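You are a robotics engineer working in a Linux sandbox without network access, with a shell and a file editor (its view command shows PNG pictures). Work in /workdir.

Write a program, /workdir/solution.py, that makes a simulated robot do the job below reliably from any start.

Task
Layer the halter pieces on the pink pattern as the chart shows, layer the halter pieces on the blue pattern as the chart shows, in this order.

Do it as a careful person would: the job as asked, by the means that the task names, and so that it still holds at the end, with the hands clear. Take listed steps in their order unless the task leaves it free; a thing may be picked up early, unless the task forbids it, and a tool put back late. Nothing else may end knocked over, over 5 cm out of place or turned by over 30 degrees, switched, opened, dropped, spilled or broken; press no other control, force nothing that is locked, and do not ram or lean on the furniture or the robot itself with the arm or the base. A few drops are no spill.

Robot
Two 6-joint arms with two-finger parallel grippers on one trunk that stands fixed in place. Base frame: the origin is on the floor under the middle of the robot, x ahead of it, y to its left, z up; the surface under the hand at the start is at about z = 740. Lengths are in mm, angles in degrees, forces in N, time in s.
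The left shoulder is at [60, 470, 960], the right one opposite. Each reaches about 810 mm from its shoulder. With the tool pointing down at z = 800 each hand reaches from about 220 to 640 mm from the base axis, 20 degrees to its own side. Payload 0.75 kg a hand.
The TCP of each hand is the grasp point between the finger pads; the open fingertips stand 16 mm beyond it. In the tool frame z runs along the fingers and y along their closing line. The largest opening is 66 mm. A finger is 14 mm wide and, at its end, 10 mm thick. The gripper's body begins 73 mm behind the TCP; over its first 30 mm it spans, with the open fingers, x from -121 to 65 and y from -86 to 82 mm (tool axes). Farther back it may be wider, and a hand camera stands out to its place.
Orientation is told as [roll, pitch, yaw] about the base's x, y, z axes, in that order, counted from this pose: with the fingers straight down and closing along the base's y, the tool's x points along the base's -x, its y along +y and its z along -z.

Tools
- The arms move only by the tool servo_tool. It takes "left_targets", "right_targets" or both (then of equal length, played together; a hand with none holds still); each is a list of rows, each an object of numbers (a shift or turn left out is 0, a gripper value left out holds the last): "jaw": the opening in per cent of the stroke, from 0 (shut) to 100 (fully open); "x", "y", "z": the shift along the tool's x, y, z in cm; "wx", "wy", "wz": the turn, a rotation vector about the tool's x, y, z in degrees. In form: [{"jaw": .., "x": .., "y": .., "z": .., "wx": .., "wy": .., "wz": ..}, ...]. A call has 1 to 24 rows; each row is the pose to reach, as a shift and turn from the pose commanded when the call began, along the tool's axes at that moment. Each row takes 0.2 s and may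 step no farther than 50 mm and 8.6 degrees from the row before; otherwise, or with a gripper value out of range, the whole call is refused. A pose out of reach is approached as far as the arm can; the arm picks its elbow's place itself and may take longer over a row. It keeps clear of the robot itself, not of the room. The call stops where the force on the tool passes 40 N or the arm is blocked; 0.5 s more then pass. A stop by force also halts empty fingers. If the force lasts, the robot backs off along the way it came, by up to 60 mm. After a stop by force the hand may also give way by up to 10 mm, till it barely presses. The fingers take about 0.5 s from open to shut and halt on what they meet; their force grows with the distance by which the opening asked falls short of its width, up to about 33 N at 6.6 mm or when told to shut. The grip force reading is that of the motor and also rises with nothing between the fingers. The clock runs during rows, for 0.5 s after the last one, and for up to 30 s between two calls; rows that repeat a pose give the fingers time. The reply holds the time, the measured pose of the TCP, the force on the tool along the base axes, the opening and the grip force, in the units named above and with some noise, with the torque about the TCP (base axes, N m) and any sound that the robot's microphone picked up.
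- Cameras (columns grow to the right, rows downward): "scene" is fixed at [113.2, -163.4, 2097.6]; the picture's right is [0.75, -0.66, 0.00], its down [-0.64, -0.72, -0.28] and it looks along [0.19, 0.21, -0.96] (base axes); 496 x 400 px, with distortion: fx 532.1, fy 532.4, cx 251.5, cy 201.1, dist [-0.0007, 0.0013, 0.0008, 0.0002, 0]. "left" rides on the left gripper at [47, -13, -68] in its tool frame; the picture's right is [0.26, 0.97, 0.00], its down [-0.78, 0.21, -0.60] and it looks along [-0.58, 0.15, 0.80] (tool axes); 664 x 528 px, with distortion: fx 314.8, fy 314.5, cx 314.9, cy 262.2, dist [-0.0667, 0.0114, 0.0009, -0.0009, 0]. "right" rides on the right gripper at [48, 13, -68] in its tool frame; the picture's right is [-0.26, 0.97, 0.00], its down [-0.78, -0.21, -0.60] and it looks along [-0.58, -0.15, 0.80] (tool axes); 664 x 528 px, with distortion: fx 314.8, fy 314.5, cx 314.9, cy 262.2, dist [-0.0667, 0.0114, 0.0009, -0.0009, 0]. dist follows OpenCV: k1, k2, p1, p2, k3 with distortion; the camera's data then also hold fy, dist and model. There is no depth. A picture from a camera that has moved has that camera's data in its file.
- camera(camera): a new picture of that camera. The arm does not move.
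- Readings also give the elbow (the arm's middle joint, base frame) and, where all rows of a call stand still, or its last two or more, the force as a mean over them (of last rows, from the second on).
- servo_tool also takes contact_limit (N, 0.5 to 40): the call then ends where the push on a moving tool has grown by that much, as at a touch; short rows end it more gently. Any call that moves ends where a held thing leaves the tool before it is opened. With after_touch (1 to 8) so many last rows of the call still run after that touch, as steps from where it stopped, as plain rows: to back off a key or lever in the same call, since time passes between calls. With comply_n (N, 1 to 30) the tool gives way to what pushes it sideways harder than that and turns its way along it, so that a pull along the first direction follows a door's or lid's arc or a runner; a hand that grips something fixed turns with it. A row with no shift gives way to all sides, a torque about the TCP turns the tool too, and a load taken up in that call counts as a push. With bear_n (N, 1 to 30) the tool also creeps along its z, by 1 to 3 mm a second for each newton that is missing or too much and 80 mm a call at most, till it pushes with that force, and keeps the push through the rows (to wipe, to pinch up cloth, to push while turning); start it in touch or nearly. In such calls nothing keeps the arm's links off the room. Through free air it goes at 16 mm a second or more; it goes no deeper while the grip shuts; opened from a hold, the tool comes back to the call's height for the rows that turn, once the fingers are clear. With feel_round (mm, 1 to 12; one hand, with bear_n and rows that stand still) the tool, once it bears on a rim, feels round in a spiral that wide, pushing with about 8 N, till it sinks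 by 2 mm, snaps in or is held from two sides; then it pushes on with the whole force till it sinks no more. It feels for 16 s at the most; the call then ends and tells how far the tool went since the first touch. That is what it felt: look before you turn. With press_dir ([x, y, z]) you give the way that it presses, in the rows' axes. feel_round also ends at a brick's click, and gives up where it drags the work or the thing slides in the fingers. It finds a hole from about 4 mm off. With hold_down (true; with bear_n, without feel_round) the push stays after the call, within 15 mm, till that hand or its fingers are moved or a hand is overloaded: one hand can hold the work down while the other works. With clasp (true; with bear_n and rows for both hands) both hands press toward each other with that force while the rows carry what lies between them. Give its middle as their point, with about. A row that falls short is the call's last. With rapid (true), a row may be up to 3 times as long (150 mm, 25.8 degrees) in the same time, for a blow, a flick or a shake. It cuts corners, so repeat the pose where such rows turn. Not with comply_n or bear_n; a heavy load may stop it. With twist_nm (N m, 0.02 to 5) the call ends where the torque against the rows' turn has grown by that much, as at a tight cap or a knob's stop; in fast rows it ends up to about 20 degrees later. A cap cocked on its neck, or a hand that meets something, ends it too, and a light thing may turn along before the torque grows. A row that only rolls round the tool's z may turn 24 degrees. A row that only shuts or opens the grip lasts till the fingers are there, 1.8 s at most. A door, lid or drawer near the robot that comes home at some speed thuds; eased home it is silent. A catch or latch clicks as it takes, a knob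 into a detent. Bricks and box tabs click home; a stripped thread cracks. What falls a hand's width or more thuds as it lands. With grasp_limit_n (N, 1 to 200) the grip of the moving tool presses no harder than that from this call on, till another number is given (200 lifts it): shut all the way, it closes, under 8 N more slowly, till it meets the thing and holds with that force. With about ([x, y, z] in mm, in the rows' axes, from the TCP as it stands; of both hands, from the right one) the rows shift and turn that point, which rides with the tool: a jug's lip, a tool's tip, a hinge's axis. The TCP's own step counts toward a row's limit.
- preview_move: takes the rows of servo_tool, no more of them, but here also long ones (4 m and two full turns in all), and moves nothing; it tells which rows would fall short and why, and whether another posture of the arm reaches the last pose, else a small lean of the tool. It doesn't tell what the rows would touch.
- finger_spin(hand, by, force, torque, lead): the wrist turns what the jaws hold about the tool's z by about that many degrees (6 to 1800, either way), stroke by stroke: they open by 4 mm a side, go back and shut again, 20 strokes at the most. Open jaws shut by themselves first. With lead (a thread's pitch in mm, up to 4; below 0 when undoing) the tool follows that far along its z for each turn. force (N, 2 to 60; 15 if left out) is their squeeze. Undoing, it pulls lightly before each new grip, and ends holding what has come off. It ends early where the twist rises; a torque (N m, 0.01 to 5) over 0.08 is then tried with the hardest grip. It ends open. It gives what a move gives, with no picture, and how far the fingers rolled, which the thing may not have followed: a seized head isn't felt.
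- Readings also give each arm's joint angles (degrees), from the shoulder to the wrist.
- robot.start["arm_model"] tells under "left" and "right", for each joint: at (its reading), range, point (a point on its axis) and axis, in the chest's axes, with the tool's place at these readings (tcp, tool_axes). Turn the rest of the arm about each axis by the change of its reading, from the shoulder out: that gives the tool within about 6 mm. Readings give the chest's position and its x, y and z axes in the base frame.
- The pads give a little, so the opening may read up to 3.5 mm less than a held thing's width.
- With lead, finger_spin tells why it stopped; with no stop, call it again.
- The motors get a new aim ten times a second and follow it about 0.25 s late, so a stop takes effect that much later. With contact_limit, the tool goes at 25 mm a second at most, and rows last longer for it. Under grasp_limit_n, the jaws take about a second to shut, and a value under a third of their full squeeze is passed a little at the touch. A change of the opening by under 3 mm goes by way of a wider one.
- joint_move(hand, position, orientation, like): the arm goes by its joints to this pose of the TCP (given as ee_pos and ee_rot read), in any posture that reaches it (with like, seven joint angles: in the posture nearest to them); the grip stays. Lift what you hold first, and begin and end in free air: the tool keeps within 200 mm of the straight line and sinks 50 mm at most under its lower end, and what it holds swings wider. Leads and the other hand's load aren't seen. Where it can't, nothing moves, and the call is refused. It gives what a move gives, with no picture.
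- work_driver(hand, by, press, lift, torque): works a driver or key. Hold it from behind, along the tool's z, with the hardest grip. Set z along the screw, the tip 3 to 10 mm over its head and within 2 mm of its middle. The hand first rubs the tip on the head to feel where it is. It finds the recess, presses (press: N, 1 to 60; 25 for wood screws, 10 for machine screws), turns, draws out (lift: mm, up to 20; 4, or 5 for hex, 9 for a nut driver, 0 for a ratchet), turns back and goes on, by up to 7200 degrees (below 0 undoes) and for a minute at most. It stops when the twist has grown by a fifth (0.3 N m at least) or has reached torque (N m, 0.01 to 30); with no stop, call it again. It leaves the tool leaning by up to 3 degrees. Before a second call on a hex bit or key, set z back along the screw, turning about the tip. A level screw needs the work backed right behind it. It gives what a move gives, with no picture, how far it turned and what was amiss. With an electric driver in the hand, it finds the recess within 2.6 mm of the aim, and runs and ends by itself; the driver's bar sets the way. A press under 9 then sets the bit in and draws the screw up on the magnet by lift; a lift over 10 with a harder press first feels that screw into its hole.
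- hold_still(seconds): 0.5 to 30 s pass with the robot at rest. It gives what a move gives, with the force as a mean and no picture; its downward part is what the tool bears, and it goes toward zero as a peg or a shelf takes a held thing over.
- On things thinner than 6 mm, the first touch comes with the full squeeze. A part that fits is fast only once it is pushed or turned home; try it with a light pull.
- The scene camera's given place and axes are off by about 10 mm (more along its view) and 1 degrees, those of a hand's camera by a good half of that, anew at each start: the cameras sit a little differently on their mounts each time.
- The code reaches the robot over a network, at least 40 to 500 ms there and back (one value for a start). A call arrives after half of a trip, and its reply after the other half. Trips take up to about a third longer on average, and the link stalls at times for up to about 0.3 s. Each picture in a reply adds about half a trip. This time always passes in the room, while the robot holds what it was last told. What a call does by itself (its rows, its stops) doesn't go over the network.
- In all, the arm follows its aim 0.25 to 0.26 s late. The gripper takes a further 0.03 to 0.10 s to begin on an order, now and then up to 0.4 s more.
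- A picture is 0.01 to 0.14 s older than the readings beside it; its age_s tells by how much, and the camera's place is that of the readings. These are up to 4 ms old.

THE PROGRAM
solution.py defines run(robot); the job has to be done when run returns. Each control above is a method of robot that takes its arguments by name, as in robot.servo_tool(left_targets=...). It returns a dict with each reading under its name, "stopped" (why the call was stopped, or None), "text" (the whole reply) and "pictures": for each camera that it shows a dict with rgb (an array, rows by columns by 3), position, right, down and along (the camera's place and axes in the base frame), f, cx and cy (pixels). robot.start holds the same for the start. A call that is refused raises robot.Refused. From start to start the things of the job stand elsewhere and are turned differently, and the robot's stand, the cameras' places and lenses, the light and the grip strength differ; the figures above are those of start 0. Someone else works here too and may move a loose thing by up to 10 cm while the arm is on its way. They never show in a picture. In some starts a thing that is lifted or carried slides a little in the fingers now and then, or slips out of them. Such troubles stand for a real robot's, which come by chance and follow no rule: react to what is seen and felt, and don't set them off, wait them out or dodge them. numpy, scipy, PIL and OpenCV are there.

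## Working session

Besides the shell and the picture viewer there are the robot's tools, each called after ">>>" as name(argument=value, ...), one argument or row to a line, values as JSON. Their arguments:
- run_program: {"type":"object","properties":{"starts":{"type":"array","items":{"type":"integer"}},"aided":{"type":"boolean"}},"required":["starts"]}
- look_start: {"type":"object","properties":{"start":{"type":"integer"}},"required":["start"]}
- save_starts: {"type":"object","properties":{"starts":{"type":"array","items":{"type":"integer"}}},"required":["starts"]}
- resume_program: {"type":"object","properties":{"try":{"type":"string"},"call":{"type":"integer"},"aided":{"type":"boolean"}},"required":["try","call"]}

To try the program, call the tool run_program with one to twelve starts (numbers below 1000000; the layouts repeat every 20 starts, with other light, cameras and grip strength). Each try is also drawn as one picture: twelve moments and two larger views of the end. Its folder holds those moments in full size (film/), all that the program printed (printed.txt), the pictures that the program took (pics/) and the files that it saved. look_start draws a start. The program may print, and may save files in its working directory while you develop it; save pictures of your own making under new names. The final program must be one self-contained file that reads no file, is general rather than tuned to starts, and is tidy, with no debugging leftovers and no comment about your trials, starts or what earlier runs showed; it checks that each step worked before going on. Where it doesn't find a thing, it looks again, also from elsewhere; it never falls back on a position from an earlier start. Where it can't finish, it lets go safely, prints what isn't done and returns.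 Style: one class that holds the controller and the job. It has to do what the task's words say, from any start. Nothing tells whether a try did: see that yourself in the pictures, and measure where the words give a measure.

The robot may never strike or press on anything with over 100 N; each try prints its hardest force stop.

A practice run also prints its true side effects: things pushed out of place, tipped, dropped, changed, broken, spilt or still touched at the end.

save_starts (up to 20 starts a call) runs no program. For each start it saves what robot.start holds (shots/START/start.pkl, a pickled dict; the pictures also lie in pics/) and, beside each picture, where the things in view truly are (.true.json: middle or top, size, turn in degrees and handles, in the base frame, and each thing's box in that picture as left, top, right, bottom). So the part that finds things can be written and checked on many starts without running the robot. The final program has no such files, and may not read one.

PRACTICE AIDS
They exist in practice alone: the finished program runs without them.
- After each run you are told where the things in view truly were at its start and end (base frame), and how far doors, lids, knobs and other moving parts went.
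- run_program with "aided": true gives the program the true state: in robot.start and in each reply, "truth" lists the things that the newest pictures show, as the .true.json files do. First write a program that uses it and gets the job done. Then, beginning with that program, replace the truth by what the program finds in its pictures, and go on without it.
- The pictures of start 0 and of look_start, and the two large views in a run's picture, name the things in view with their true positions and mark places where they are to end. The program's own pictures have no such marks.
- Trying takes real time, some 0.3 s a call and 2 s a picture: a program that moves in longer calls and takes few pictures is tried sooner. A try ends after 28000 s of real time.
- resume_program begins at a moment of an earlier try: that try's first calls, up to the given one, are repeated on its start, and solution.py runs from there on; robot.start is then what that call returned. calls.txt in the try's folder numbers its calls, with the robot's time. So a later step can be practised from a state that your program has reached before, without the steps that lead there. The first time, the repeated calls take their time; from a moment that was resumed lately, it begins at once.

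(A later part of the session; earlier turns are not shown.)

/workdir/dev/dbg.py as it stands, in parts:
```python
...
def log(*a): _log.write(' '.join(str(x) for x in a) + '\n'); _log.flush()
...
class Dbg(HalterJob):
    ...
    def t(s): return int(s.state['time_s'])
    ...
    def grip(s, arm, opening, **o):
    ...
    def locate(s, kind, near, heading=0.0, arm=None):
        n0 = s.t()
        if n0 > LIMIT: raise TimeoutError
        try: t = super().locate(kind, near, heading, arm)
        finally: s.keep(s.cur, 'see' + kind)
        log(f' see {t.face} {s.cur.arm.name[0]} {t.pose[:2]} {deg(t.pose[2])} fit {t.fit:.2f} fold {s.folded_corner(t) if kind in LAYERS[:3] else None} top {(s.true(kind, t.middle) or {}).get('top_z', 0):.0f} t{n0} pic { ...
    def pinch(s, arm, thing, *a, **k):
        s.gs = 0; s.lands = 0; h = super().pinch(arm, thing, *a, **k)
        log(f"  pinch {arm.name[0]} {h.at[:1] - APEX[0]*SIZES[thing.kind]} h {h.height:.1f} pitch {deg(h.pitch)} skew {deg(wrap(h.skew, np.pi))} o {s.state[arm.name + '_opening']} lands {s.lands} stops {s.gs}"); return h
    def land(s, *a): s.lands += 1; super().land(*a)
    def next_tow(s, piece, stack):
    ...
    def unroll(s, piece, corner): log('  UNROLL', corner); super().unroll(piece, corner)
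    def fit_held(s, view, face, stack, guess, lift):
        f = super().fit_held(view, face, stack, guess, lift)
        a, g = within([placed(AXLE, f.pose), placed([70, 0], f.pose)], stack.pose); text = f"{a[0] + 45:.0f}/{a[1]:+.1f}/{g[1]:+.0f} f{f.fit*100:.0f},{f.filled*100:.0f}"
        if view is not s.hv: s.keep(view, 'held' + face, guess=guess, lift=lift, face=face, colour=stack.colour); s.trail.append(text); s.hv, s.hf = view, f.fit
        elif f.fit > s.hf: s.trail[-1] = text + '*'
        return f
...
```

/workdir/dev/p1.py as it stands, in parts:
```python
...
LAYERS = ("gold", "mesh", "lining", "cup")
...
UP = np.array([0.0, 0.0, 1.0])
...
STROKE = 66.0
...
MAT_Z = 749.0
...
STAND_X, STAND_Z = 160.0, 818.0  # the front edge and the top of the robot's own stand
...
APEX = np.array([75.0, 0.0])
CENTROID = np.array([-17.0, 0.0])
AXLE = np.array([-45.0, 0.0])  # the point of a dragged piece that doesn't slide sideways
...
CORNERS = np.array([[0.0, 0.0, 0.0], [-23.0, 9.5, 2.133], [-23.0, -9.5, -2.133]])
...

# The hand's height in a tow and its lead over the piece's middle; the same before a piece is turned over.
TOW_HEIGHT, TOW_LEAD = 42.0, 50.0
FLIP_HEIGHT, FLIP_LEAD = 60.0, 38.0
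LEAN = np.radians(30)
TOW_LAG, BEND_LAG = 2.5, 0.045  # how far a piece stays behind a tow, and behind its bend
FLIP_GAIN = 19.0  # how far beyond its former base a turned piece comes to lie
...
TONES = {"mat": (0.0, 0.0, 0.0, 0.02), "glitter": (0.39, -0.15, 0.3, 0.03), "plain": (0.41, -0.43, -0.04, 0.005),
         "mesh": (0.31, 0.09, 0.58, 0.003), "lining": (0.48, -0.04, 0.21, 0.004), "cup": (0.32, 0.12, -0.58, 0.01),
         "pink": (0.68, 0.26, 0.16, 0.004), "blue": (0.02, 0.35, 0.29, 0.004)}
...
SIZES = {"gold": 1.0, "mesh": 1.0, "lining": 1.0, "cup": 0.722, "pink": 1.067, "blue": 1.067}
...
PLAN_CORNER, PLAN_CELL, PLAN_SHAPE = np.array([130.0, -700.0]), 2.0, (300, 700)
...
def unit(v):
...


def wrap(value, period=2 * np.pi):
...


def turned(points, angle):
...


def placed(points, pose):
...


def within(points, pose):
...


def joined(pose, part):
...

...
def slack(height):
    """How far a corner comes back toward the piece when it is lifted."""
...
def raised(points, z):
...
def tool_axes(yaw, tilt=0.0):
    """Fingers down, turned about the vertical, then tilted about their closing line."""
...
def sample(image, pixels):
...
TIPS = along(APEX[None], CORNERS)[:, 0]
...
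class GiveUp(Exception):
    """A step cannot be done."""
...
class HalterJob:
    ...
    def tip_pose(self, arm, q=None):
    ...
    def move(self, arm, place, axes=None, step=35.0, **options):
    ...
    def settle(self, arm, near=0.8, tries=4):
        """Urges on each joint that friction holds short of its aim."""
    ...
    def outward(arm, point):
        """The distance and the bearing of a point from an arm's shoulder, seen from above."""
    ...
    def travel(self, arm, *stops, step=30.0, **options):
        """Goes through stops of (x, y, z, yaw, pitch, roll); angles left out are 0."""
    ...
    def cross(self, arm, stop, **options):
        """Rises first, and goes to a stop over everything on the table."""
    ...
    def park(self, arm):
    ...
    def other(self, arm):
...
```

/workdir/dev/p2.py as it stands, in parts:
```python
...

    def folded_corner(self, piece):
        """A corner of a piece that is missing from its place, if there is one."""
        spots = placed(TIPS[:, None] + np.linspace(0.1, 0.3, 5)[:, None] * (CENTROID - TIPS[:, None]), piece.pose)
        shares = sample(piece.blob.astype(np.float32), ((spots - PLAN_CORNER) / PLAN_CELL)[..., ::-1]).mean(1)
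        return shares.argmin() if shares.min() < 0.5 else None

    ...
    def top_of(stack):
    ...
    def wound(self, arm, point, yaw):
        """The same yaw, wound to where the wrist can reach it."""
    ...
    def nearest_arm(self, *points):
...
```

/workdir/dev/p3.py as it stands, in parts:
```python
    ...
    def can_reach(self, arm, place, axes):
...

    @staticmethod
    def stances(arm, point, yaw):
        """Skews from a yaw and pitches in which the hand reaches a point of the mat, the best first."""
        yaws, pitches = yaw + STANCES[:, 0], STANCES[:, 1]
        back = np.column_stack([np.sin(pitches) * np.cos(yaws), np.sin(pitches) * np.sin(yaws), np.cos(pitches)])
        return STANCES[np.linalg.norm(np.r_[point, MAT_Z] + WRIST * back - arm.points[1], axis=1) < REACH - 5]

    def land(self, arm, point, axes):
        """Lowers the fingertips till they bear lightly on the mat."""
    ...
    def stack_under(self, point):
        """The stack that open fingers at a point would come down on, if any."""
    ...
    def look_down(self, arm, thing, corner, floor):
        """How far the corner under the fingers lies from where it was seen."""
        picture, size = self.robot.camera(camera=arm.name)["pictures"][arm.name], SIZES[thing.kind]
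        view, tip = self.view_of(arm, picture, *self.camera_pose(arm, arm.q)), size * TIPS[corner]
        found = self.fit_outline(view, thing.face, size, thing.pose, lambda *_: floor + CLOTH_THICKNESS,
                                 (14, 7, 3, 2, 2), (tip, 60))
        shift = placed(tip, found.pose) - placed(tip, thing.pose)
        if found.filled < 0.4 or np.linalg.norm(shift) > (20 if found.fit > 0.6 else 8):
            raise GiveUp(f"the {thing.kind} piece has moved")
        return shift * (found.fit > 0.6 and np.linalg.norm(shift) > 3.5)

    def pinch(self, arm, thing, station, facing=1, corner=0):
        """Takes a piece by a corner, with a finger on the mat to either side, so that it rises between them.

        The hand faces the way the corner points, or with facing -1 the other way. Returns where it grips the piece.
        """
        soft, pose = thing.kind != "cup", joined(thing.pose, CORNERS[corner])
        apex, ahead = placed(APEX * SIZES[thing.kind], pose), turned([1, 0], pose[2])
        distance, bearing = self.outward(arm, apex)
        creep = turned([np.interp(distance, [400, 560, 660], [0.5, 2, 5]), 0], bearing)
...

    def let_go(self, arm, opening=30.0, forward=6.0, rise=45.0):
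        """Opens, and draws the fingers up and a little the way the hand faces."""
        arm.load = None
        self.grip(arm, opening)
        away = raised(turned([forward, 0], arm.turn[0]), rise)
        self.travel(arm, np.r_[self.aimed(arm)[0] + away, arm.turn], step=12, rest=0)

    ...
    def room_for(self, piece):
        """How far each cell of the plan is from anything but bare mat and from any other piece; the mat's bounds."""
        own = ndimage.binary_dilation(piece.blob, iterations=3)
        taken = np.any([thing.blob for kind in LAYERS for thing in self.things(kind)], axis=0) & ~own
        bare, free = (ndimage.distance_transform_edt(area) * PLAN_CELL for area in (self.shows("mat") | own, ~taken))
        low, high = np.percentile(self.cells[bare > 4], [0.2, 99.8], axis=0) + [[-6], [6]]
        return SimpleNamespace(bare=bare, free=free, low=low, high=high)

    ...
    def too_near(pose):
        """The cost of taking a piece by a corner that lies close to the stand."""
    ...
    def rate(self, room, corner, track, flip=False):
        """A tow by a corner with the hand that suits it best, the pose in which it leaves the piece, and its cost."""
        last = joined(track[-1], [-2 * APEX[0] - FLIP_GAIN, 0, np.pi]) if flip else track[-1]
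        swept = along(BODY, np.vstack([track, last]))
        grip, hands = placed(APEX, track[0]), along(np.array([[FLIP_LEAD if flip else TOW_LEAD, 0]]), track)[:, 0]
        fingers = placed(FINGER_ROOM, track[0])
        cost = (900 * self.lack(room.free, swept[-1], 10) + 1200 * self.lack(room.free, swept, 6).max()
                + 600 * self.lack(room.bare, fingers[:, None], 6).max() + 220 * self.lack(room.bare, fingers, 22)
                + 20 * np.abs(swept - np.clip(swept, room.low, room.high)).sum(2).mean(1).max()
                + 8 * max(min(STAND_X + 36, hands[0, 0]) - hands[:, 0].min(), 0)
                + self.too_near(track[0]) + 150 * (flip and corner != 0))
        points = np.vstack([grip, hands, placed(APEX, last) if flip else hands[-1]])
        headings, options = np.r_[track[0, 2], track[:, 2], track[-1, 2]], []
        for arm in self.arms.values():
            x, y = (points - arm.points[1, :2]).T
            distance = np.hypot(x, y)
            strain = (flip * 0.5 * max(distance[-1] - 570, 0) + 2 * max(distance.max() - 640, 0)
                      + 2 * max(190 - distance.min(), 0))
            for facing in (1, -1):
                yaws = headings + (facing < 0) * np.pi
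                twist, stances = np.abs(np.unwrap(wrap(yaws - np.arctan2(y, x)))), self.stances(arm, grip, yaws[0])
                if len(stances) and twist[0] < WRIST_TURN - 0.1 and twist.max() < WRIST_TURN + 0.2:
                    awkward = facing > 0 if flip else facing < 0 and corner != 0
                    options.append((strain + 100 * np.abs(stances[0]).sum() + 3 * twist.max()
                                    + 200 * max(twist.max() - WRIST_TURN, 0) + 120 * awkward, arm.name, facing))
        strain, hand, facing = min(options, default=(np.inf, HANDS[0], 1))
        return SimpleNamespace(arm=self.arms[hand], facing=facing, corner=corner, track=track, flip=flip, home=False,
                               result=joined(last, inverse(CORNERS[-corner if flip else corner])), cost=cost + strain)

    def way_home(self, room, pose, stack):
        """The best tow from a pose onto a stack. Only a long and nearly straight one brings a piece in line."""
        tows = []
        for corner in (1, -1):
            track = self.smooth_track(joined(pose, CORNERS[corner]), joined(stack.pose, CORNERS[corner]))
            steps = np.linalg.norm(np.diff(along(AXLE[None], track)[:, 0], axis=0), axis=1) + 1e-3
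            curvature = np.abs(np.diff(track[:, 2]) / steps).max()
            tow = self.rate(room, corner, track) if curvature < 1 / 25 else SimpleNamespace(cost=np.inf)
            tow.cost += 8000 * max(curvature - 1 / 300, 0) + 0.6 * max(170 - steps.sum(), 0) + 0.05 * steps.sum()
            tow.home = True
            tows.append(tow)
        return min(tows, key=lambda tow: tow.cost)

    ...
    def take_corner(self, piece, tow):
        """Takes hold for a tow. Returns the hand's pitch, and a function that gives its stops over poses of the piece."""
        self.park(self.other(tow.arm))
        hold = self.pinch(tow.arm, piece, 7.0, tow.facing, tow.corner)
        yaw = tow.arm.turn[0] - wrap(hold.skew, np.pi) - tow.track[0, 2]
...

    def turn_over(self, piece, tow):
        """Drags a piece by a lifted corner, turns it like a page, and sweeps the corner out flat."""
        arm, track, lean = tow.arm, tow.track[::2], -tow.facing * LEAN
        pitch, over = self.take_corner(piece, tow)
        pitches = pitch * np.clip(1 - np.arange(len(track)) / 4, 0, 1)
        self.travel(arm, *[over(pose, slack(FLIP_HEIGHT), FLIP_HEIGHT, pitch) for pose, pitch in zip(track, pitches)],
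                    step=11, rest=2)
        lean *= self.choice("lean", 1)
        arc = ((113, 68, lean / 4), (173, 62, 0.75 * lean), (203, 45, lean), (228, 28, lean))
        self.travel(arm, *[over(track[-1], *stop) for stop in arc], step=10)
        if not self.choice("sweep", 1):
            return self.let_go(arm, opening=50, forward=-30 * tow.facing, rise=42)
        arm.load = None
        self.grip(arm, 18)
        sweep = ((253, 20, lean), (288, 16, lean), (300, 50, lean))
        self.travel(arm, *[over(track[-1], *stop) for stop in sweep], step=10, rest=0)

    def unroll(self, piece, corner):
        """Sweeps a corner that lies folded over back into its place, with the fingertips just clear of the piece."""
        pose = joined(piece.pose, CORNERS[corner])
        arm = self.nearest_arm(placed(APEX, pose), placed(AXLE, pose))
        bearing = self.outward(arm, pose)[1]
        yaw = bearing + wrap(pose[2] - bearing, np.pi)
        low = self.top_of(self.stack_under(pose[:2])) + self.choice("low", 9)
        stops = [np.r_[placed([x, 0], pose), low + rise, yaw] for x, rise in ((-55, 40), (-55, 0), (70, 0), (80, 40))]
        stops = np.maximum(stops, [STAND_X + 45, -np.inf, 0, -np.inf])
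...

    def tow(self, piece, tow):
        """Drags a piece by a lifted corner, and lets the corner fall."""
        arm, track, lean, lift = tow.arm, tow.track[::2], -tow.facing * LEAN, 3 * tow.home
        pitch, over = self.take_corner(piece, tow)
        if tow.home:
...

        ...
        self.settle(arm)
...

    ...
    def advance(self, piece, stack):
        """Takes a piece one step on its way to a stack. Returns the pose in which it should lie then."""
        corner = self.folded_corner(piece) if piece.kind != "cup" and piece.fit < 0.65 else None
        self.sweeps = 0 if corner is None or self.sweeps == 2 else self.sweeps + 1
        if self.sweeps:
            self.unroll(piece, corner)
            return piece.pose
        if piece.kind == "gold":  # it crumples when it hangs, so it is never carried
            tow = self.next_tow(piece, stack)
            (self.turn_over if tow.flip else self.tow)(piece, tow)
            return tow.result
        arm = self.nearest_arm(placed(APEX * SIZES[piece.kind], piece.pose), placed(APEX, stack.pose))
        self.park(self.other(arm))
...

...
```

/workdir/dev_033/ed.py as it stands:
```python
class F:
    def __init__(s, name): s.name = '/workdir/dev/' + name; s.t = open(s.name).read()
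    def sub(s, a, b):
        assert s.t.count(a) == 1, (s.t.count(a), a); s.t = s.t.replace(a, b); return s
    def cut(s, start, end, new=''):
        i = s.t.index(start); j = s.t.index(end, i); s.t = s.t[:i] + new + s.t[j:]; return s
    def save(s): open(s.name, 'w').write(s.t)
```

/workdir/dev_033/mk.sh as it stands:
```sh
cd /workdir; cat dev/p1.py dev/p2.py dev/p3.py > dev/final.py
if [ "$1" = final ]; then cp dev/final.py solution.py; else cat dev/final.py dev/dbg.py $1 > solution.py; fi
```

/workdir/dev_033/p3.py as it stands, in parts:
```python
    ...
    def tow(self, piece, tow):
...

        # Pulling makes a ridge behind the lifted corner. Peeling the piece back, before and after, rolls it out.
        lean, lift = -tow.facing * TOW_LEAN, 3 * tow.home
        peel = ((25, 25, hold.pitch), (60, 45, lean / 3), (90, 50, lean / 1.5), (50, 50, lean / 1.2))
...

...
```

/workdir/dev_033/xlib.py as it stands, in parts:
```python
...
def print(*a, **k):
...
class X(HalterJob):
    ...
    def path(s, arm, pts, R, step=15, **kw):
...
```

```bash
cd /workdir; for s in 20 21 22 23 24 26 27 32 35 36; do grep -A3 "tow flip" runs/033_start$s/log.txt | grep -v "^--\|STOP" | cut -c1-75 | sed 's/ corner 0 facing -1//; s/cost.*//; s/pitch.*skew//; s/f [0-9.]* [0-9.]*$//; s/\[ *[0-9.]* *-*[0-9.]*\] -*[0-9.]* fit/fit/; s/  */ /g' | paste - - - - | sed "s/^/$s/" | cut -c1-150; done; python - <<'EOF'
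import re,glob,numpy as np
d=[]
for f in glob.glob('/workdir/runs/033*/log.txt'):
    L=open(f).read().split('\n')
    for i,l in enumerate(L):
        m=re.match(r'  there \w+ \[(.*?)\] f ([\d.]+)',l)
        if m and float(m.group(2))>0.9:
            p=next((x for x in L[i:i+3] if x.startswith('  pinch')),None); k=[x for x in L[:i] if x.startswith(' see')][-1].split()[1]
            if p: d.append((k,*map(float,m.group(1).split()),float(re.search(r'\[(.*?)\]',p).group(1)),float(re.search(r' o ([\d.]+)',p).group(1))))
for k in ('glitter','plain','mesh','lining','cup'):
    a=np.array([x[1:] for x in d if x[0]==k]); print(k,len(a),a.mean(0).round(1),a.std(0).round(1),'corr depth-o',np.corrcoef(-a[:,2],a[:,3])[0,1].round(2),'with shift',np.corrcoef(a[:,0]-a[:,2],a[:,3])[0,1].round(2))
EOF
```

```text
20 tow flip l bend 48.0 	 there True [-0.1 -0.5] 	 pinch l [-5.3] h -0.4 0.0 o 1.6 lands 1 stops 0	 see plain l fit 0.98 1.00 t110
20 tow flip l bend 0.0 	 there True [ 0.3 -0.1] 	 pinch l [-5.2] h 0.2 -0.0 o 1.7 lands 1 stops 0	 see plain l fit 0.34 0.45 t375
21 tow flip l bend 48.0 	 there True [ 0.3 -0.2] 	 pinch l [-5.2] h 1.6 0.0 o 1.7 lands 1 stops 1	 see plain l fit 0.98 1.00 t100
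21 tow flip r bend 12.0 	 there True [ 0.7 -0.2] 	 pinch r [-7.3] h 0.2 0.0 o 1.5 lands 1 stops 0	 see plain r fit 0.97 1.00 t385
22 tow flip l bend 48.0 	 there True [-1.1 -0.2] 	 pinch l [-7.1] h 0.5 0.0 o 1.4 lands 1 stops 1	 see plain l fit 0.98 1.00 t116
22 tow flip l bend 0.0 	 there True [ 0. -0.1] 	 pinch l [-9.2] h 1.0 0.0 o 1.9 lands 1 stops 1	 see plain l fit 0.92 1.00 t413
23 tow flip l bend 48.0 	 there True [ 0. -0.4] 	 pinch l [-7.2] h -0.4 0.0 o 1.9 lands 2 stops 1	 tow flip r bend 12.0 
23 there True [ 0.6 -0.5] 	 pinch r [-5.2] h -1.5 0.0 o 1.5 lands 1 stops 1	 see plain r fit 0.32 0.47 t398	
24 tow flip l bend 48.0 	 there True [-0.4 0.1] 	 pinch l [-4.6] h 1.2 0.0 o 1.4 lands 1 stops 1	 see plain l fit 0.98 1.00 t133
24 tow flip r bend 12.0 	 there True [ 0.7 -0.4] 	 pinch r [-6.1] h 0.1 0.0 o 1.7 lands 1 stops 1	 see plain r fit 0.97 1.00 t513
26 tow flip l bend 48.0 	 there True [ 0.6 -0.5] 	 pinch l [-5.9] h 1.6 0.0 o 1.6 lands 1 stops 1	 tow flip r bend 12.0 
26 there True [0.2 0.2] 	 pinch r [-7.1] h 0.4 0.0 o 1.6 lands 1 stops 0	 see plain r fit 0.98 1.00 t393	
27 tow flip l bend 48.0 	 there True [-0.1 -0.2] 	 pinch l [-7.4] h 0.6 0.0 o 1.7 lands 1 stops 2	 see plain l fit 0.98 1.00 t108
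27 tow flip l bend 0.0 	 there True [0.7 0.1] 	 pinch l [-9.9] h 0.7 0.0 o 1.7 lands 1 stops 1	 see plain l fit 0.55 0.60 t374
32 tow flip l bend 48.0 	 there True [-0.3 -0.3] 	 pinch l [-6.1] h -0.3 0.0 o 1.8 lands 2 stops 2	 see plain l fit 0.98 1.00 t112
32 tow flip l bend -12.0 	 there True [0.4 0.3] 	 pinch l [-10.2] h 0.1 0.0 o 1.9 lands 2 stops 1	 see plain l fit 0.35 0.36 t379
35 tow flip l bend 48.0 	 there True [-0.4 0. ] 	 pinch l [-9.3] h -0.7 0.0 o 1.8 lands 1 stops 1	 see plain l fit 0.84 1.00 t115
35 tow flip l bend -12.0 	 there True [0.5 0.3] 	 pinch l [-9.] h -0.6 -0.0 o 1.9 lands 1 stops 0	 see plain l fit 0.25 0.35 t521
36 tow flip l bend 72.0 	 there True [ 0.7 -0.1] 	 pinch l [-6.8] h 1.9 0.0 o 1.8 lands 1 stops 1	 see plain l fit 0.93 1.00 t153
36 tow flip r bend -24.0 	 there True [ 0.6 -0. ] 	 pinch r [-6.9] h -0.1 0.0 o 1.5 lands 1 stops 1	 see plain l fit 0.95 1.00 t436
glitter 21 [ 0.2 -0.1 -7.   1.7] [0.5 0.3 1.6 0.2] corr depth-o 0.57 with shift 0.58
plain 21 [-0.2 -0.1 -7.   1.5] [0.9 0.8 0.8 0.3] corr depth-o 0.25 with shift 0.15
mesh 16 [ 0.2  0.3 -8.3  1.5] [0.3 0.3 1.2 0.2] corr depth-o -0.26 with shift -0.34
lining 16 [-0.1  0.2 -7.5  1.6] [0.3 0.4 1.8 0.2] corr depth-o -0.35 with shift -0.25
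cup 16 [ 1.2  0.4 -7.7  3.8] [0.2 0.4 1.8 0.3] corr depth-o 0.65 with shift 0.61
```

```bash
cd /workdir; cat tmp/see.py
```

```text
import sys, glob, pickle, re, time; sys.path[:0]=['/workdir/dev']
import numpy as np, cv2, final as m
from types import SimpleNamespace as S
np.set_printoptions(precision=1, suppress=True); n=0; T=0
for d in sys.argv[1:]:
    st = int(d.split('start')[1]) % 20
    j = m.HalterJob(S(start=pickle.load(open(f'/workdir/shots/{st}/start.pkl','rb'))))
    for f in sorted(glob.glob(d+'/x_*_see*.pkl')):
        k = pickle.load(open(f,'rb')); kind = f.split('_see')[1].split('_')[0]; arm = j.arms[k['hand']]; arm.expected[21:] = k['shift']
        pic = dict(k['pic'], rgb=cv2.imread(f[:-4]+'.png')[:, :, ::-1].copy()); v = j.view_of(arm, pic, k['place'], k['axes'])
        j.plan[:] = -1; j.plan_worth[:] = 0; j.draw_plan(v)
        ray = v.axes @ m.rays(pic, [[332, 230]])[0]; c = (v.place + ray * (750 - v.place[2]) / ray[2])[:2]
        ts = j.things(kind)
        if not ts: print(f[5:-4], 'none'); continue
        t = min(ts, key=lambda t: np.linalg.norm(t.middle - c)); t0 = time.time(); j.fit_thing(v, t, 0.0); T += time.time() - t0; n += 1
        fc = j.folded_corner(t) if m.SIZES[kind] == 1 else None
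        odd = kind != 'gold' and abs(t.pose[2]) > 0.05 or t.face == 'glitter' and abs(t.pose[2]) < 3.09
        if t.fit < 0.8 or fc is not None or odd: print(f[5:-4], t.face, t.pose[:2], round(np.degrees(t.pose[2]),1), f'fit {t.fit:.2f} share {t.share:.2f} folded', fc)
print(n, T / n)
```

```bash
cd /workdir; sed -e 's/^        if t.fit < 0.8 or.*$/        if t.fit < 0.7: print(f[5:-4], t.face, round(np.degrees(t.pose[2])), f"fit {t.fit:.2f} share {t.share:.2f} glit {j.shows(\x27glitter\x27)[t.blob].mean():.2f}", fc, "gone", [int(np.argmax(m.sample(t.blob.astype(np.float32), ((m.placed(tip + np.arange(0, 70)[:, None] * m.unit(m.CENTROID - tip), t.pose)[None] - m.PLAN_CORNER) \/ m.PLAN_CELL)[..., ::-1])[0] > 0.5)) for tip in m.TIPS])/' -e "s/x_\*_see\*/x_*_seegold*/" tmp/see.py > tmp/see2.py; OMP_NUM_THREADS=1 python tmp/see2.py runs/033_start{20,23,27,32,35} runs/035_start{23,24,26,36} runs/036_start{20,27,15} > tmp/a.txt & OMP_NUM_THREADS=1 python tmp/see2.py runs/025_start{2,3,5,7} runs/026_start12 runs/028_start15 runs/032_start{4,6} 2>&1 | tail -30; wait; cat tmp/a.txt
```

```text
025_start2/x_007_seegold_left plain 53 fit 0.41 share 0.87 glit 0.06 0 gone [22, 2, 8]
025_start3/x_007_seegold_left plain 58 fit 0.61 share 0.99 glit 0.07 None gone [0, 5, 3]
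025_start5/x_027_seegold_right plain -11 fit 0.33 share 0.70 glit 0.41 0 gone [66, 9, 6]
025_start7/x_025_seegold_left plain -11 fit 0.43 share 0.73 glit 0.30 0 gone [64, 5, 2]
026_start12/x_009_seegold_left glitter 34 fit 0.34 share 0.83 glit 0.88 0 gone [65, 0, 28]
026_start12/x_013_seegold_left glitter -180 fit 0.70 share 1.26 glit 0.97 None gone [3, 0, 2]
026_start12/x_022_seegold_left glitter 73 fit 0.64 share 1.29 glit 1.00 None gone [15, 0, 13]
028_start15/x_006_seegold_left plain 46 fit 0.45 share 0.78 glit 0.24 0 gone [57, 3, 3]
032_start4/x_015_seegold_right plain 49 fit 0.61 share 0.96 glit 0.06 None gone [2, 1, 3]
032_start6/x_006_seegold_left plain 35 fit 0.68 share 0.98 glit 0.05 None gone [2, 2, 4]
43 0.617632971253506
033_start20/x_040_seegold_left plain -1 fit 0.42 share 0.87 glit 0.10 0 gone [35, 3, 6]
033_start23/x_039_seegold_right plain 17 fit 0.39 share 0.87 glit 0.09 0 gone [30, 8, 0]
033_start23/x_044_seegold_left none
033_start23/x_047_seegold_left none
033_start23/x_050_seegold_left none
033_start27/x_040_seegold_left plain 7 fit 0.58 share 0.77 glit 0.29 0 gone [60, 3, 1]
033_start32/x_038_seegold_left plain -6 fit 0.35 share 0.75 glit 0.26 0 gone [55, 15, 2]
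033_start32/x_043_seegold_left plain -15 fit 0.42 share 0.78 glit 0.24 0 gone [55, 6, 4]
033_start35/x_057_seegold_left plain -14 fit 0.35 share 0.76 glit 0.22 0 gone [58, 6, 3]
033_start35/x_062_seegold_left plain -20 fit 0.52 share 0.77 glit 0.24 0 gone [56, 1, 5]
033_start35/x_066_seegold_right plain 1 fit 0.48 share 0.76 glit 0.32 0 gone [56, 2, 1]
033_start35/x_071_seegold_right plain 1 fit 0.47 share 0.76 glit 0.32 0 gone [56, 2, 2]
035_start24/x_013_seegold_right plain -110 fit 0.39 share 0.90 glit 0.05 None gone [18, 2, 4]
035_start24/x_016_seegold_right plain 38 fit 0.48 share 0.74 glit 0.06 0 gone [49, 2, 3]
035_start24/x_017_seegold_left plain 21 fit 0.43 share 0.54 glit 0.08 0 gone [0, 1, 1]
035_start24/x_018_seegold_left none
035_start26/x_007_seegold_left plain 43 fit 0.49 share 0.76 glit 0.30 0 gone [64, 2, 2]
035_start36/x_016_seegold_left plain -39 fit 0.67 share 0.94 glit 0.06 None gone [3, 2, 2]
036_start20/x_005_seegold_left plain 67 fit 0.39 share 0.72 glit 0.12 0 gone [66, 13, 2]
036_start27/x_005_seegold_left plain 66 fit 0.38 share 0.83 glit 0.07 0 gone [23, 13, 3]
036_start27/x_006_seegold_left plain -48 fit 0.50 share 0.88 glit 0.07 0 gone [43, 0, 1]
036_start27/x_007_seegold_left plain 85 fit 0.32 share 0.46 glit 0.11 2 gone [5, 1, 0]
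036_start15/x_011_seegold_left plain -14 fit 0.60 share 0.96 glit 0.06 None gone [2, 6, 7]
61 0.6226070278980693
```

```bash
cd /workdir; cat > tmp/edit4.py <<'EOF'
import sys; sys.path.insert(0, '/workdir/dev')
from ed import F
f = F('p2.py')
f.cut('    def folded_corner(', '    def fit_held(', '''    @staticmethod
    def missing(piece):
        """How much of each corner of a piece is missing from its place, as when it lies folded over."""
        spots = placed(TIPS[:, None] + np.arange(70)[:, None] * unit(CENTROID - TIPS[:, None]), piece.pose)
        inside = sample(piece.blob.astype(np.float32), ((spots - PLAN_CORNER) / PLAN_CELL)[..., ::-1]) > 0.5
        return inside.argmax(1) * (piece.fit < 0.7)

''')
f.save()
f = F('p3.py')
f.sub('''        return shift * (found.fit > 0.6 and np.linalg.norm(shift) > 3.5)
''', '''        return shift * (found.fit > 0.6)

    def close_on(self, arm, point, axes, creep, floor, soft):
        """Sets the fingertips down at a point, to which they creep as they bear on the mat, and shuts them."""
        if floor > MAT_Z:
            self.move(arm, raised(point, floor + 8), axes, step=10)
            self.move(arm, raised(point, floor + 1), axes, step=3)
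            self.settle(arm)
        else:
            self.land(arm, point - creep, axes)
            miss = self.tip_pose(arm)[0][:2] - point + 0.4 * creep
            if abs(miss @ axes[:2, 0]) > 2 or abs(miss @ axes[:2, 1]) > 3.5:
                self.land(arm, point - creep - 0.8 * miss, axes)
        for count in range(5):
            self.grip(arm, 0, grasp_limit_n=200 if soft else 10)
            if count and self.state[arm.name + "_grasp_force"] > (14 if soft else 7):
                return
''')
f.cut('    def pinch(self', '    def let_go(', '''    def pinch(self, arm, thing, station, facing=1, corner=0, leeway=np.inf):
        """Takes a piece by a corner, with a finger on the mat to either side, so that it rises between them.

        The hand faces the way the corner points, or with facing -1 the other way. It takes hold anew if it is more
        than leeway off the station, its distance from the tip, or has a bunch of cloth. Returns where it grips.
        """
        soft, pose = thing.kind != "cup", joined(thing.pose, CORNERS[corner])
        apex, ahead, opening = placed(APEX * SIZES[thing.kind], pose), turned([1, 0], pose[2]), 48 if soft else STROKE
        distance, bearing = self.outward(arm, apex)
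        creep = turned([np.interp(distance, [400, 560, 660], [0.5, 2, 5]), 0], bearing)
        yaw = self.wound(arm, apex, pose[2] + (facing < 0) * np.pi)
        stances = self.stances(arm, apex - station * ahead, yaw) + [yaw, 0]
        if not len(stances):
            raise GiveUp(f"the {thing.kind} piece is out of reach")
        self.cross(arm, np.r_[max(apex[0], STAND_X + 70), apex[1], 860, stances[0]], jaw=opening, rest=0)
        for stance in stances:
            axes = tool_axes(*stance)
            edge = 6 * axes[:2, 2] @ ahead  # a leaning fingertip meets the cloth with its edge
            point = apex - (station - edge) * ahead
            if self.can_reach(arm, raised(point - creep - [7, 0], MAT_Z - 4), axes):
                break
        else:
            raise GiveUp(f"the {thing.kind} piece lies too near the robot")
        floor = self.top_of(self.stack_under(point))
        self.travel(arm, np.r_[max(point[0], STAND_X + 50), point[1], 830, stance], rest=0)

        for allowed in leeway * np.array([1, 1.3, np.inf]):
            self.travel(arm, np.r_[point - creep, 789, stance], rest=2)
            shift = self.look_down(arm, thing, corner, floor)
            self.close_on(arm, point + shift, axes, creep, floor, soft)
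            place = self.tip_pose(arm)[0]
            depth = (apex + shift - place[:2]) @ ahead + edge
            if max(abs(depth - station), 4 * (self.state[arm.name + "_opening"] - 1.6)) < allowed:
                break
            self.move(arm, place + 4 * UP, axes, step=4, touching=True)
            self.grip(arm, opening)
            point = point + 0.8 * (depth - station) * ahead
        stopped = self.move(arm, place + 14 * UP, axes, step=6)
        if stopped or depth < 4 or self.state[arm.name + "_opening"] < 0.8:
            self.move(arm, place + 4 * UP, axes, step=6)
            self.let_go(arm)
            raise GiveUp(f"the fingers got no firm hold of the {thing.kind} piece")
        arm.load, self.plan[thing.blob] = thing.kind, list(TONES).index("mat")
        return SimpleNamespace(at=within(place[:2] - shift, pose) * [1, 0], skew=wrap(stance[0] - pose[2]),
                               pitch=stance[1], height=place[2] - floor)

''')
f.sub('self.pinch(tow.arm, piece, 7.0, tow.facing, tow.corner)', 'self.pinch(tow.arm, piece, 6.5, tow.facing, tow.corner, leeway=1.3 if tow.flip else 2.0)')
f.cut('    def turn_over(', '    def tow(self', '''    def turn_over(self, piece, tow):
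        """Drags a piece by a lifted corner, turns it like a page, and lets the corner fall."""
        arm, track, lean = tow.arm, tow.track[::2], -tow.facing * FLIP_LEAN
        pitch, over = self.take_corner(piece, tow)
        pitches = pitch * np.clip(1 - np.arange(len(track)) / 4, 0, 1)
        self.travel(arm, *[over(pose, slack(FLIP_HEIGHT), FLIP_HEIGHT, pitch) for pose, pitch in zip(track, pitches)],
                    step=11, rest=2)
        arc = ((113, 68, lean / 4), (173, 62, 0.75 * lean), (203, 45, lean), (228, 28, lean))
        self.travel(arm, *[over(track[-1], *stop) for stop in arc], step=10)
        self.let_go(arm, opening=50, forward=-30 * tow.facing, rise=42)

    def unroll(self, piece, corner):
        """Sweeps a corner that lies folded over back into its place, with the fingertips just clear of the piece."""
        pose = joined(piece.pose, CORNERS[corner])
        arm = self.nearest_arm(placed(APEX, pose), placed(AXLE, pose))
        bearing = self.outward(arm, pose)[1]
        yaw, low = bearing + wrap(pose[2] - bearing, np.pi), self.top_of(self.stack_under(pose[:2])) + 11
        stops = [np.r_[placed([x, 0], pose), low + rise, yaw] for x, rise in ((-55, 40), (-55, 0), (70, 0), (80, 40))]
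        stops = np.maximum(stops, [STAND_X + 45, -np.inf, 0, -np.inf])
        self.park(self.other(arm))
        self.cross(arm, stops[0] + [0, 0, 60, 0], jaw=22, rest=0)
        self.travel(arm, *stops[:2], step=15, rest=2)
        self.travel(arm, *stops[2:], step=10, rest=0)

''')
f.sub('-tow.facing * LEAN, 3 * tow.home', '-tow.facing * TOW_LEAN, 3 * tow.home')
f.sub('''        corner = self.folded_corner(piece) if piece.kind != "cup" and piece.fit < 0.65 else None
        self.sweeps = 0 if corner is None or self.sweeps == 2 else self.sweeps + 1
        if self.sweeps:
            self.unroll(piece, corner)
            return piece.pose
''', '''        self.swept = piece.kind != "cup" and self.missing(piece).max() > (50 if self.swept else 20)
        if self.swept:
            self.unroll(piece, self.missing(piece).argmax())
            return piece.pose
''')
f.sub('''        return SimpleNamespace(bare=bare, free=free, low=low, high=high)''', '''        return SimpleNamespace(bare=bare, free=free, low=low, high=high, missing=self.missing(piece))''')
f.sub('''+ self.too_near(track[0]) + 150 * (flip and corner != 0))''', '''+ self.too_near(track[0]) + 150 * (flip and corner != 0) + 20 * max(room.missing[corner] - 10, 0))''')
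f.sub('''        tows = []
        for corner in (0, 1, -1):
            for bend''', '''        tows = []
        for corner in (0, 1, -1):
            for bend''')
f.save()
f = F('p1.py')
f.sub('self.sweeps = 0', 'self.swept = False')
f.sub('''# The hand's height in a tow and its lead over the piece's middle; the same before a piece is turned over.
TOW_HEIGHT, TOW_LEAD = 42.0, 50.0
FLIP_HEIGHT, FLIP_LEAD = 60.0, 38.0
LEAN = np.radians(30)
''', '''# The hand's height and lean in a tow, and its lead over the piece's middle; the same when a piece is turned over.
TOW_HEIGHT, TOW_LEAN, TOW_LEAD = 42.0, np.radians(30), 50.0
FLIP_HEIGHT, FLIP_LEAN, FLIP_LEAD = 60.0, np.radians(20), 38.0
''')
f.save()
f = F('dbg.py')
f.sub("fold {s.folded_corner(t) if kind in LAYERS[:3] else None}", "gone {s.missing(t) if t.fit < 0.7 else ''}")
f.sub("    def land(s, *a):", "    def close_on(s, arm, point, axes, *a):\n        super().close_on(arm, point, axes, *a); s.closes.append(f\"{(s.tip_pose(arm)[0][:2] - point) @ axes[:2, 0]:+.1f}/{s.state[arm.name + '_opening']}\")\n    def land(s, *a):")
f.sub("s.gs = 0; s.lands = 0; h = super().pinch(arm, thing, *a, **k)", "s.gs = 0; s.lands = 0; s.closes = []\n        try: h = super().pinch(arm, thing, *a, **k)\n        except GiveUp: log('  nopinch', *s.closes, s.state[arm.name + '_opening']); raise")
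f.sub("stops {s.gs}\")", "stops {s.gs}\", *s.closes)")
f.save()
EOF
python tmp/edit4.py; grep -n "missing" dev/p3.py
```

```text
156:        return SimpleNamespace(bare=bare, free=free, low=low, high=high, missing=self.missing(piece))
160:        """The share of the room wanted round some points that is missing."""
179:                + self.too_near(track[0]) + 150 * (flip and corner != 0) + 20 * max(room.missing[corner] - 10, 0))
477:        self.swept = piece.kind != "cup" and self.missing(piece).max() > (50 if self.swept else 20)
479:            self.unroll(piece, self.missing(piece).argmax())
535:            missing = LAYERS[self.stacks[colour].layers if colour in self.stacks else 0:]
536:            print(f"Not done on the {colour} pattern: {', '.join(missing)}." if missing else f"The {colour} pattern is layered.")
```

```bash
cd /workdir; python - <<'EOF'
import sys; sys.path.insert(0, '/workdir/dev')
from ed import F
f = F('p3.py')
f.sub('''        self.swept = piece.kind != "cup" and self.missing(piece).max() > (50 if self.swept else 20)
        if self.swept:
            self.unroll(piece, self.missing(piece).argmax())
            return piece.pose
''', '''        missing, allowed, self.just_turned = self.missing(piece), 20 if self.just_turned else 50, False
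        if piece.kind != "cup" and missing.max() > allowed:
            self.unroll(piece, missing.argmax())
            return piece.pose
''')
f.sub('''            (self.turn_over if tow.flip else self.tow)(piece, tow)
''', '''            (self.turn_over if tow.flip else self.tow)(piece, tow)
            self.just_turned = tow.flip
''')
f.save()
F('p1.py').sub('self.swept = False', 'self.just_turned = False').save()
EOF
sh dev/mk.sh; OMP_NUM_THREADS=1 timeout 500 python tmp/t.py 16 2>&1 | grep -E "TROUBLE|RESULT|tow|Error|SHORT|pinch|^[0-9]" > tmp/a.txt & OMP_NUM_THREADS=1 timeout 500 python tmp/t.py 15 2>&1 | grep -E "TROUBLE|RESULT|tow|Error|SHORT|^[0-9]"; wait; cat tmp/a.txt
```

```text
  tow flip l corner 0 facing -1 bend 48.0 cost 109 to [410.9 455.1] 48.0
  tow home l corner -1 facing 1 bend -45.9 cost 39 to [361.4 242.5] -0.0
RESULT pink gold True 180
RESULT pink mesh True 242
RESULT pink lining True 302
RESULT pink cup True [0.5 0.7] -0.0 f 0.65 true [-3. -1.] top 750/750/750/750 t347
  tow flip l corner 0 facing -1 bend -12.0 cost 192 to [478.9  88.7] -12.0
  tow home l corner -1 facing 1 bend 12.1 cost 112 to [ 361.3 -102.5] -0.0
RESULT blue gold True 521
RESULT blue mesh True 581
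RESULT blue lining True 649
RESULT blue cup True [ 0.3 -0.5] -0.3 f 0.64 true [-3.  1.] top 750/750/750/750 t693
695.6000000000113 383 82 97.36821818351746
  tow shift l corner 1 facing 1 bend 0.0 cost 153 to [283.1 332. ] 180.0
  pinch l [-7.] h -0.0 pitch 0.0 skew 0.0 o 1.5 lands 1 stops 0 +0.5/1.5
  tow flip l corner 0 facing -1 bend 60.0 cost 83 to [307.5 372.3] 59.8
  pinch l [-6.1] h -0.0 pitch 0.0 skew -0.0 o 1.5 lands 1 stops 0 +0.4/1.5
  tow home l corner -1 facing 1 bend -56.4 cost 63 to [261.4 192.5] -0.0
  pinch l [-6.9] h -0.0 pitch 0.0 skew 0.0 o 1.5 lands 1 stops 0 +0.4/1.5
RESULT pink gold True 180
  pinch l [-9.4] h 0.0 pitch 0.0 skew 0.0 o 1.5 lands 1 stops 0 +1.4/1.5
RESULT pink mesh True 235
  pinch l [-8.8] h 0.0 pitch 0.0 skew 0.0 o 1.5 lands 1 stops 0 +0.8/1.5
RESULT pink lining True 292
  pinch l [-10.9] h 0.0 pitch 0.0 skew 0.0 o 1.5 lands 1 stops 0 +0.9/1.5
RESULT pink cup True [0.5 0.8] -0.1 f 0.63 true [-3. -1.] top 750/750/750/750 t336
  tow flip r corner 0 facing -1 bend -36.0 cost 183 to [468.2  -2.7] -36.0
  pinch r [-6.9] h -0.4 pitch -6.0 skew 0.0 o 1.5 lands 2 stops 0 +1.3/1.5 +1.3/1.5
  tow home r corner -1 facing 1 bend 34.3 cost 118 to [ 261.3 -152.4] 0.0
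  pinch r [-4.8] h 0.0 pitch 0.0 skew 0.0 o 1.5 lands 1 stops 0 -1.7/1.5
RESULT blue gold True 453
  pinch r [-8.4] h 0.0 pitch 0.0 skew 0.0 o 1.5 lands 1 stops 0 +0.4/1.5
RESULT blue mesh True 508
  pinch r [-9.6] h 0.0 pitch 0.0 skew 0.0 o 1.5 lands 1 stops 0 +1.6/1.5
RESULT blue lining True 565
  pinch r [-11.] h 0.0 pitch 0.0 skew 0.0 o 1.5 lands 1 stops 0 +1.0/1.5
RESULT blue cup True [ 0.2 -0.9] -0.2 f 0.65 true [-3.  0.] top 750/750/750/750 t609
611.4000000000001 301 75 94.31130862236023
```

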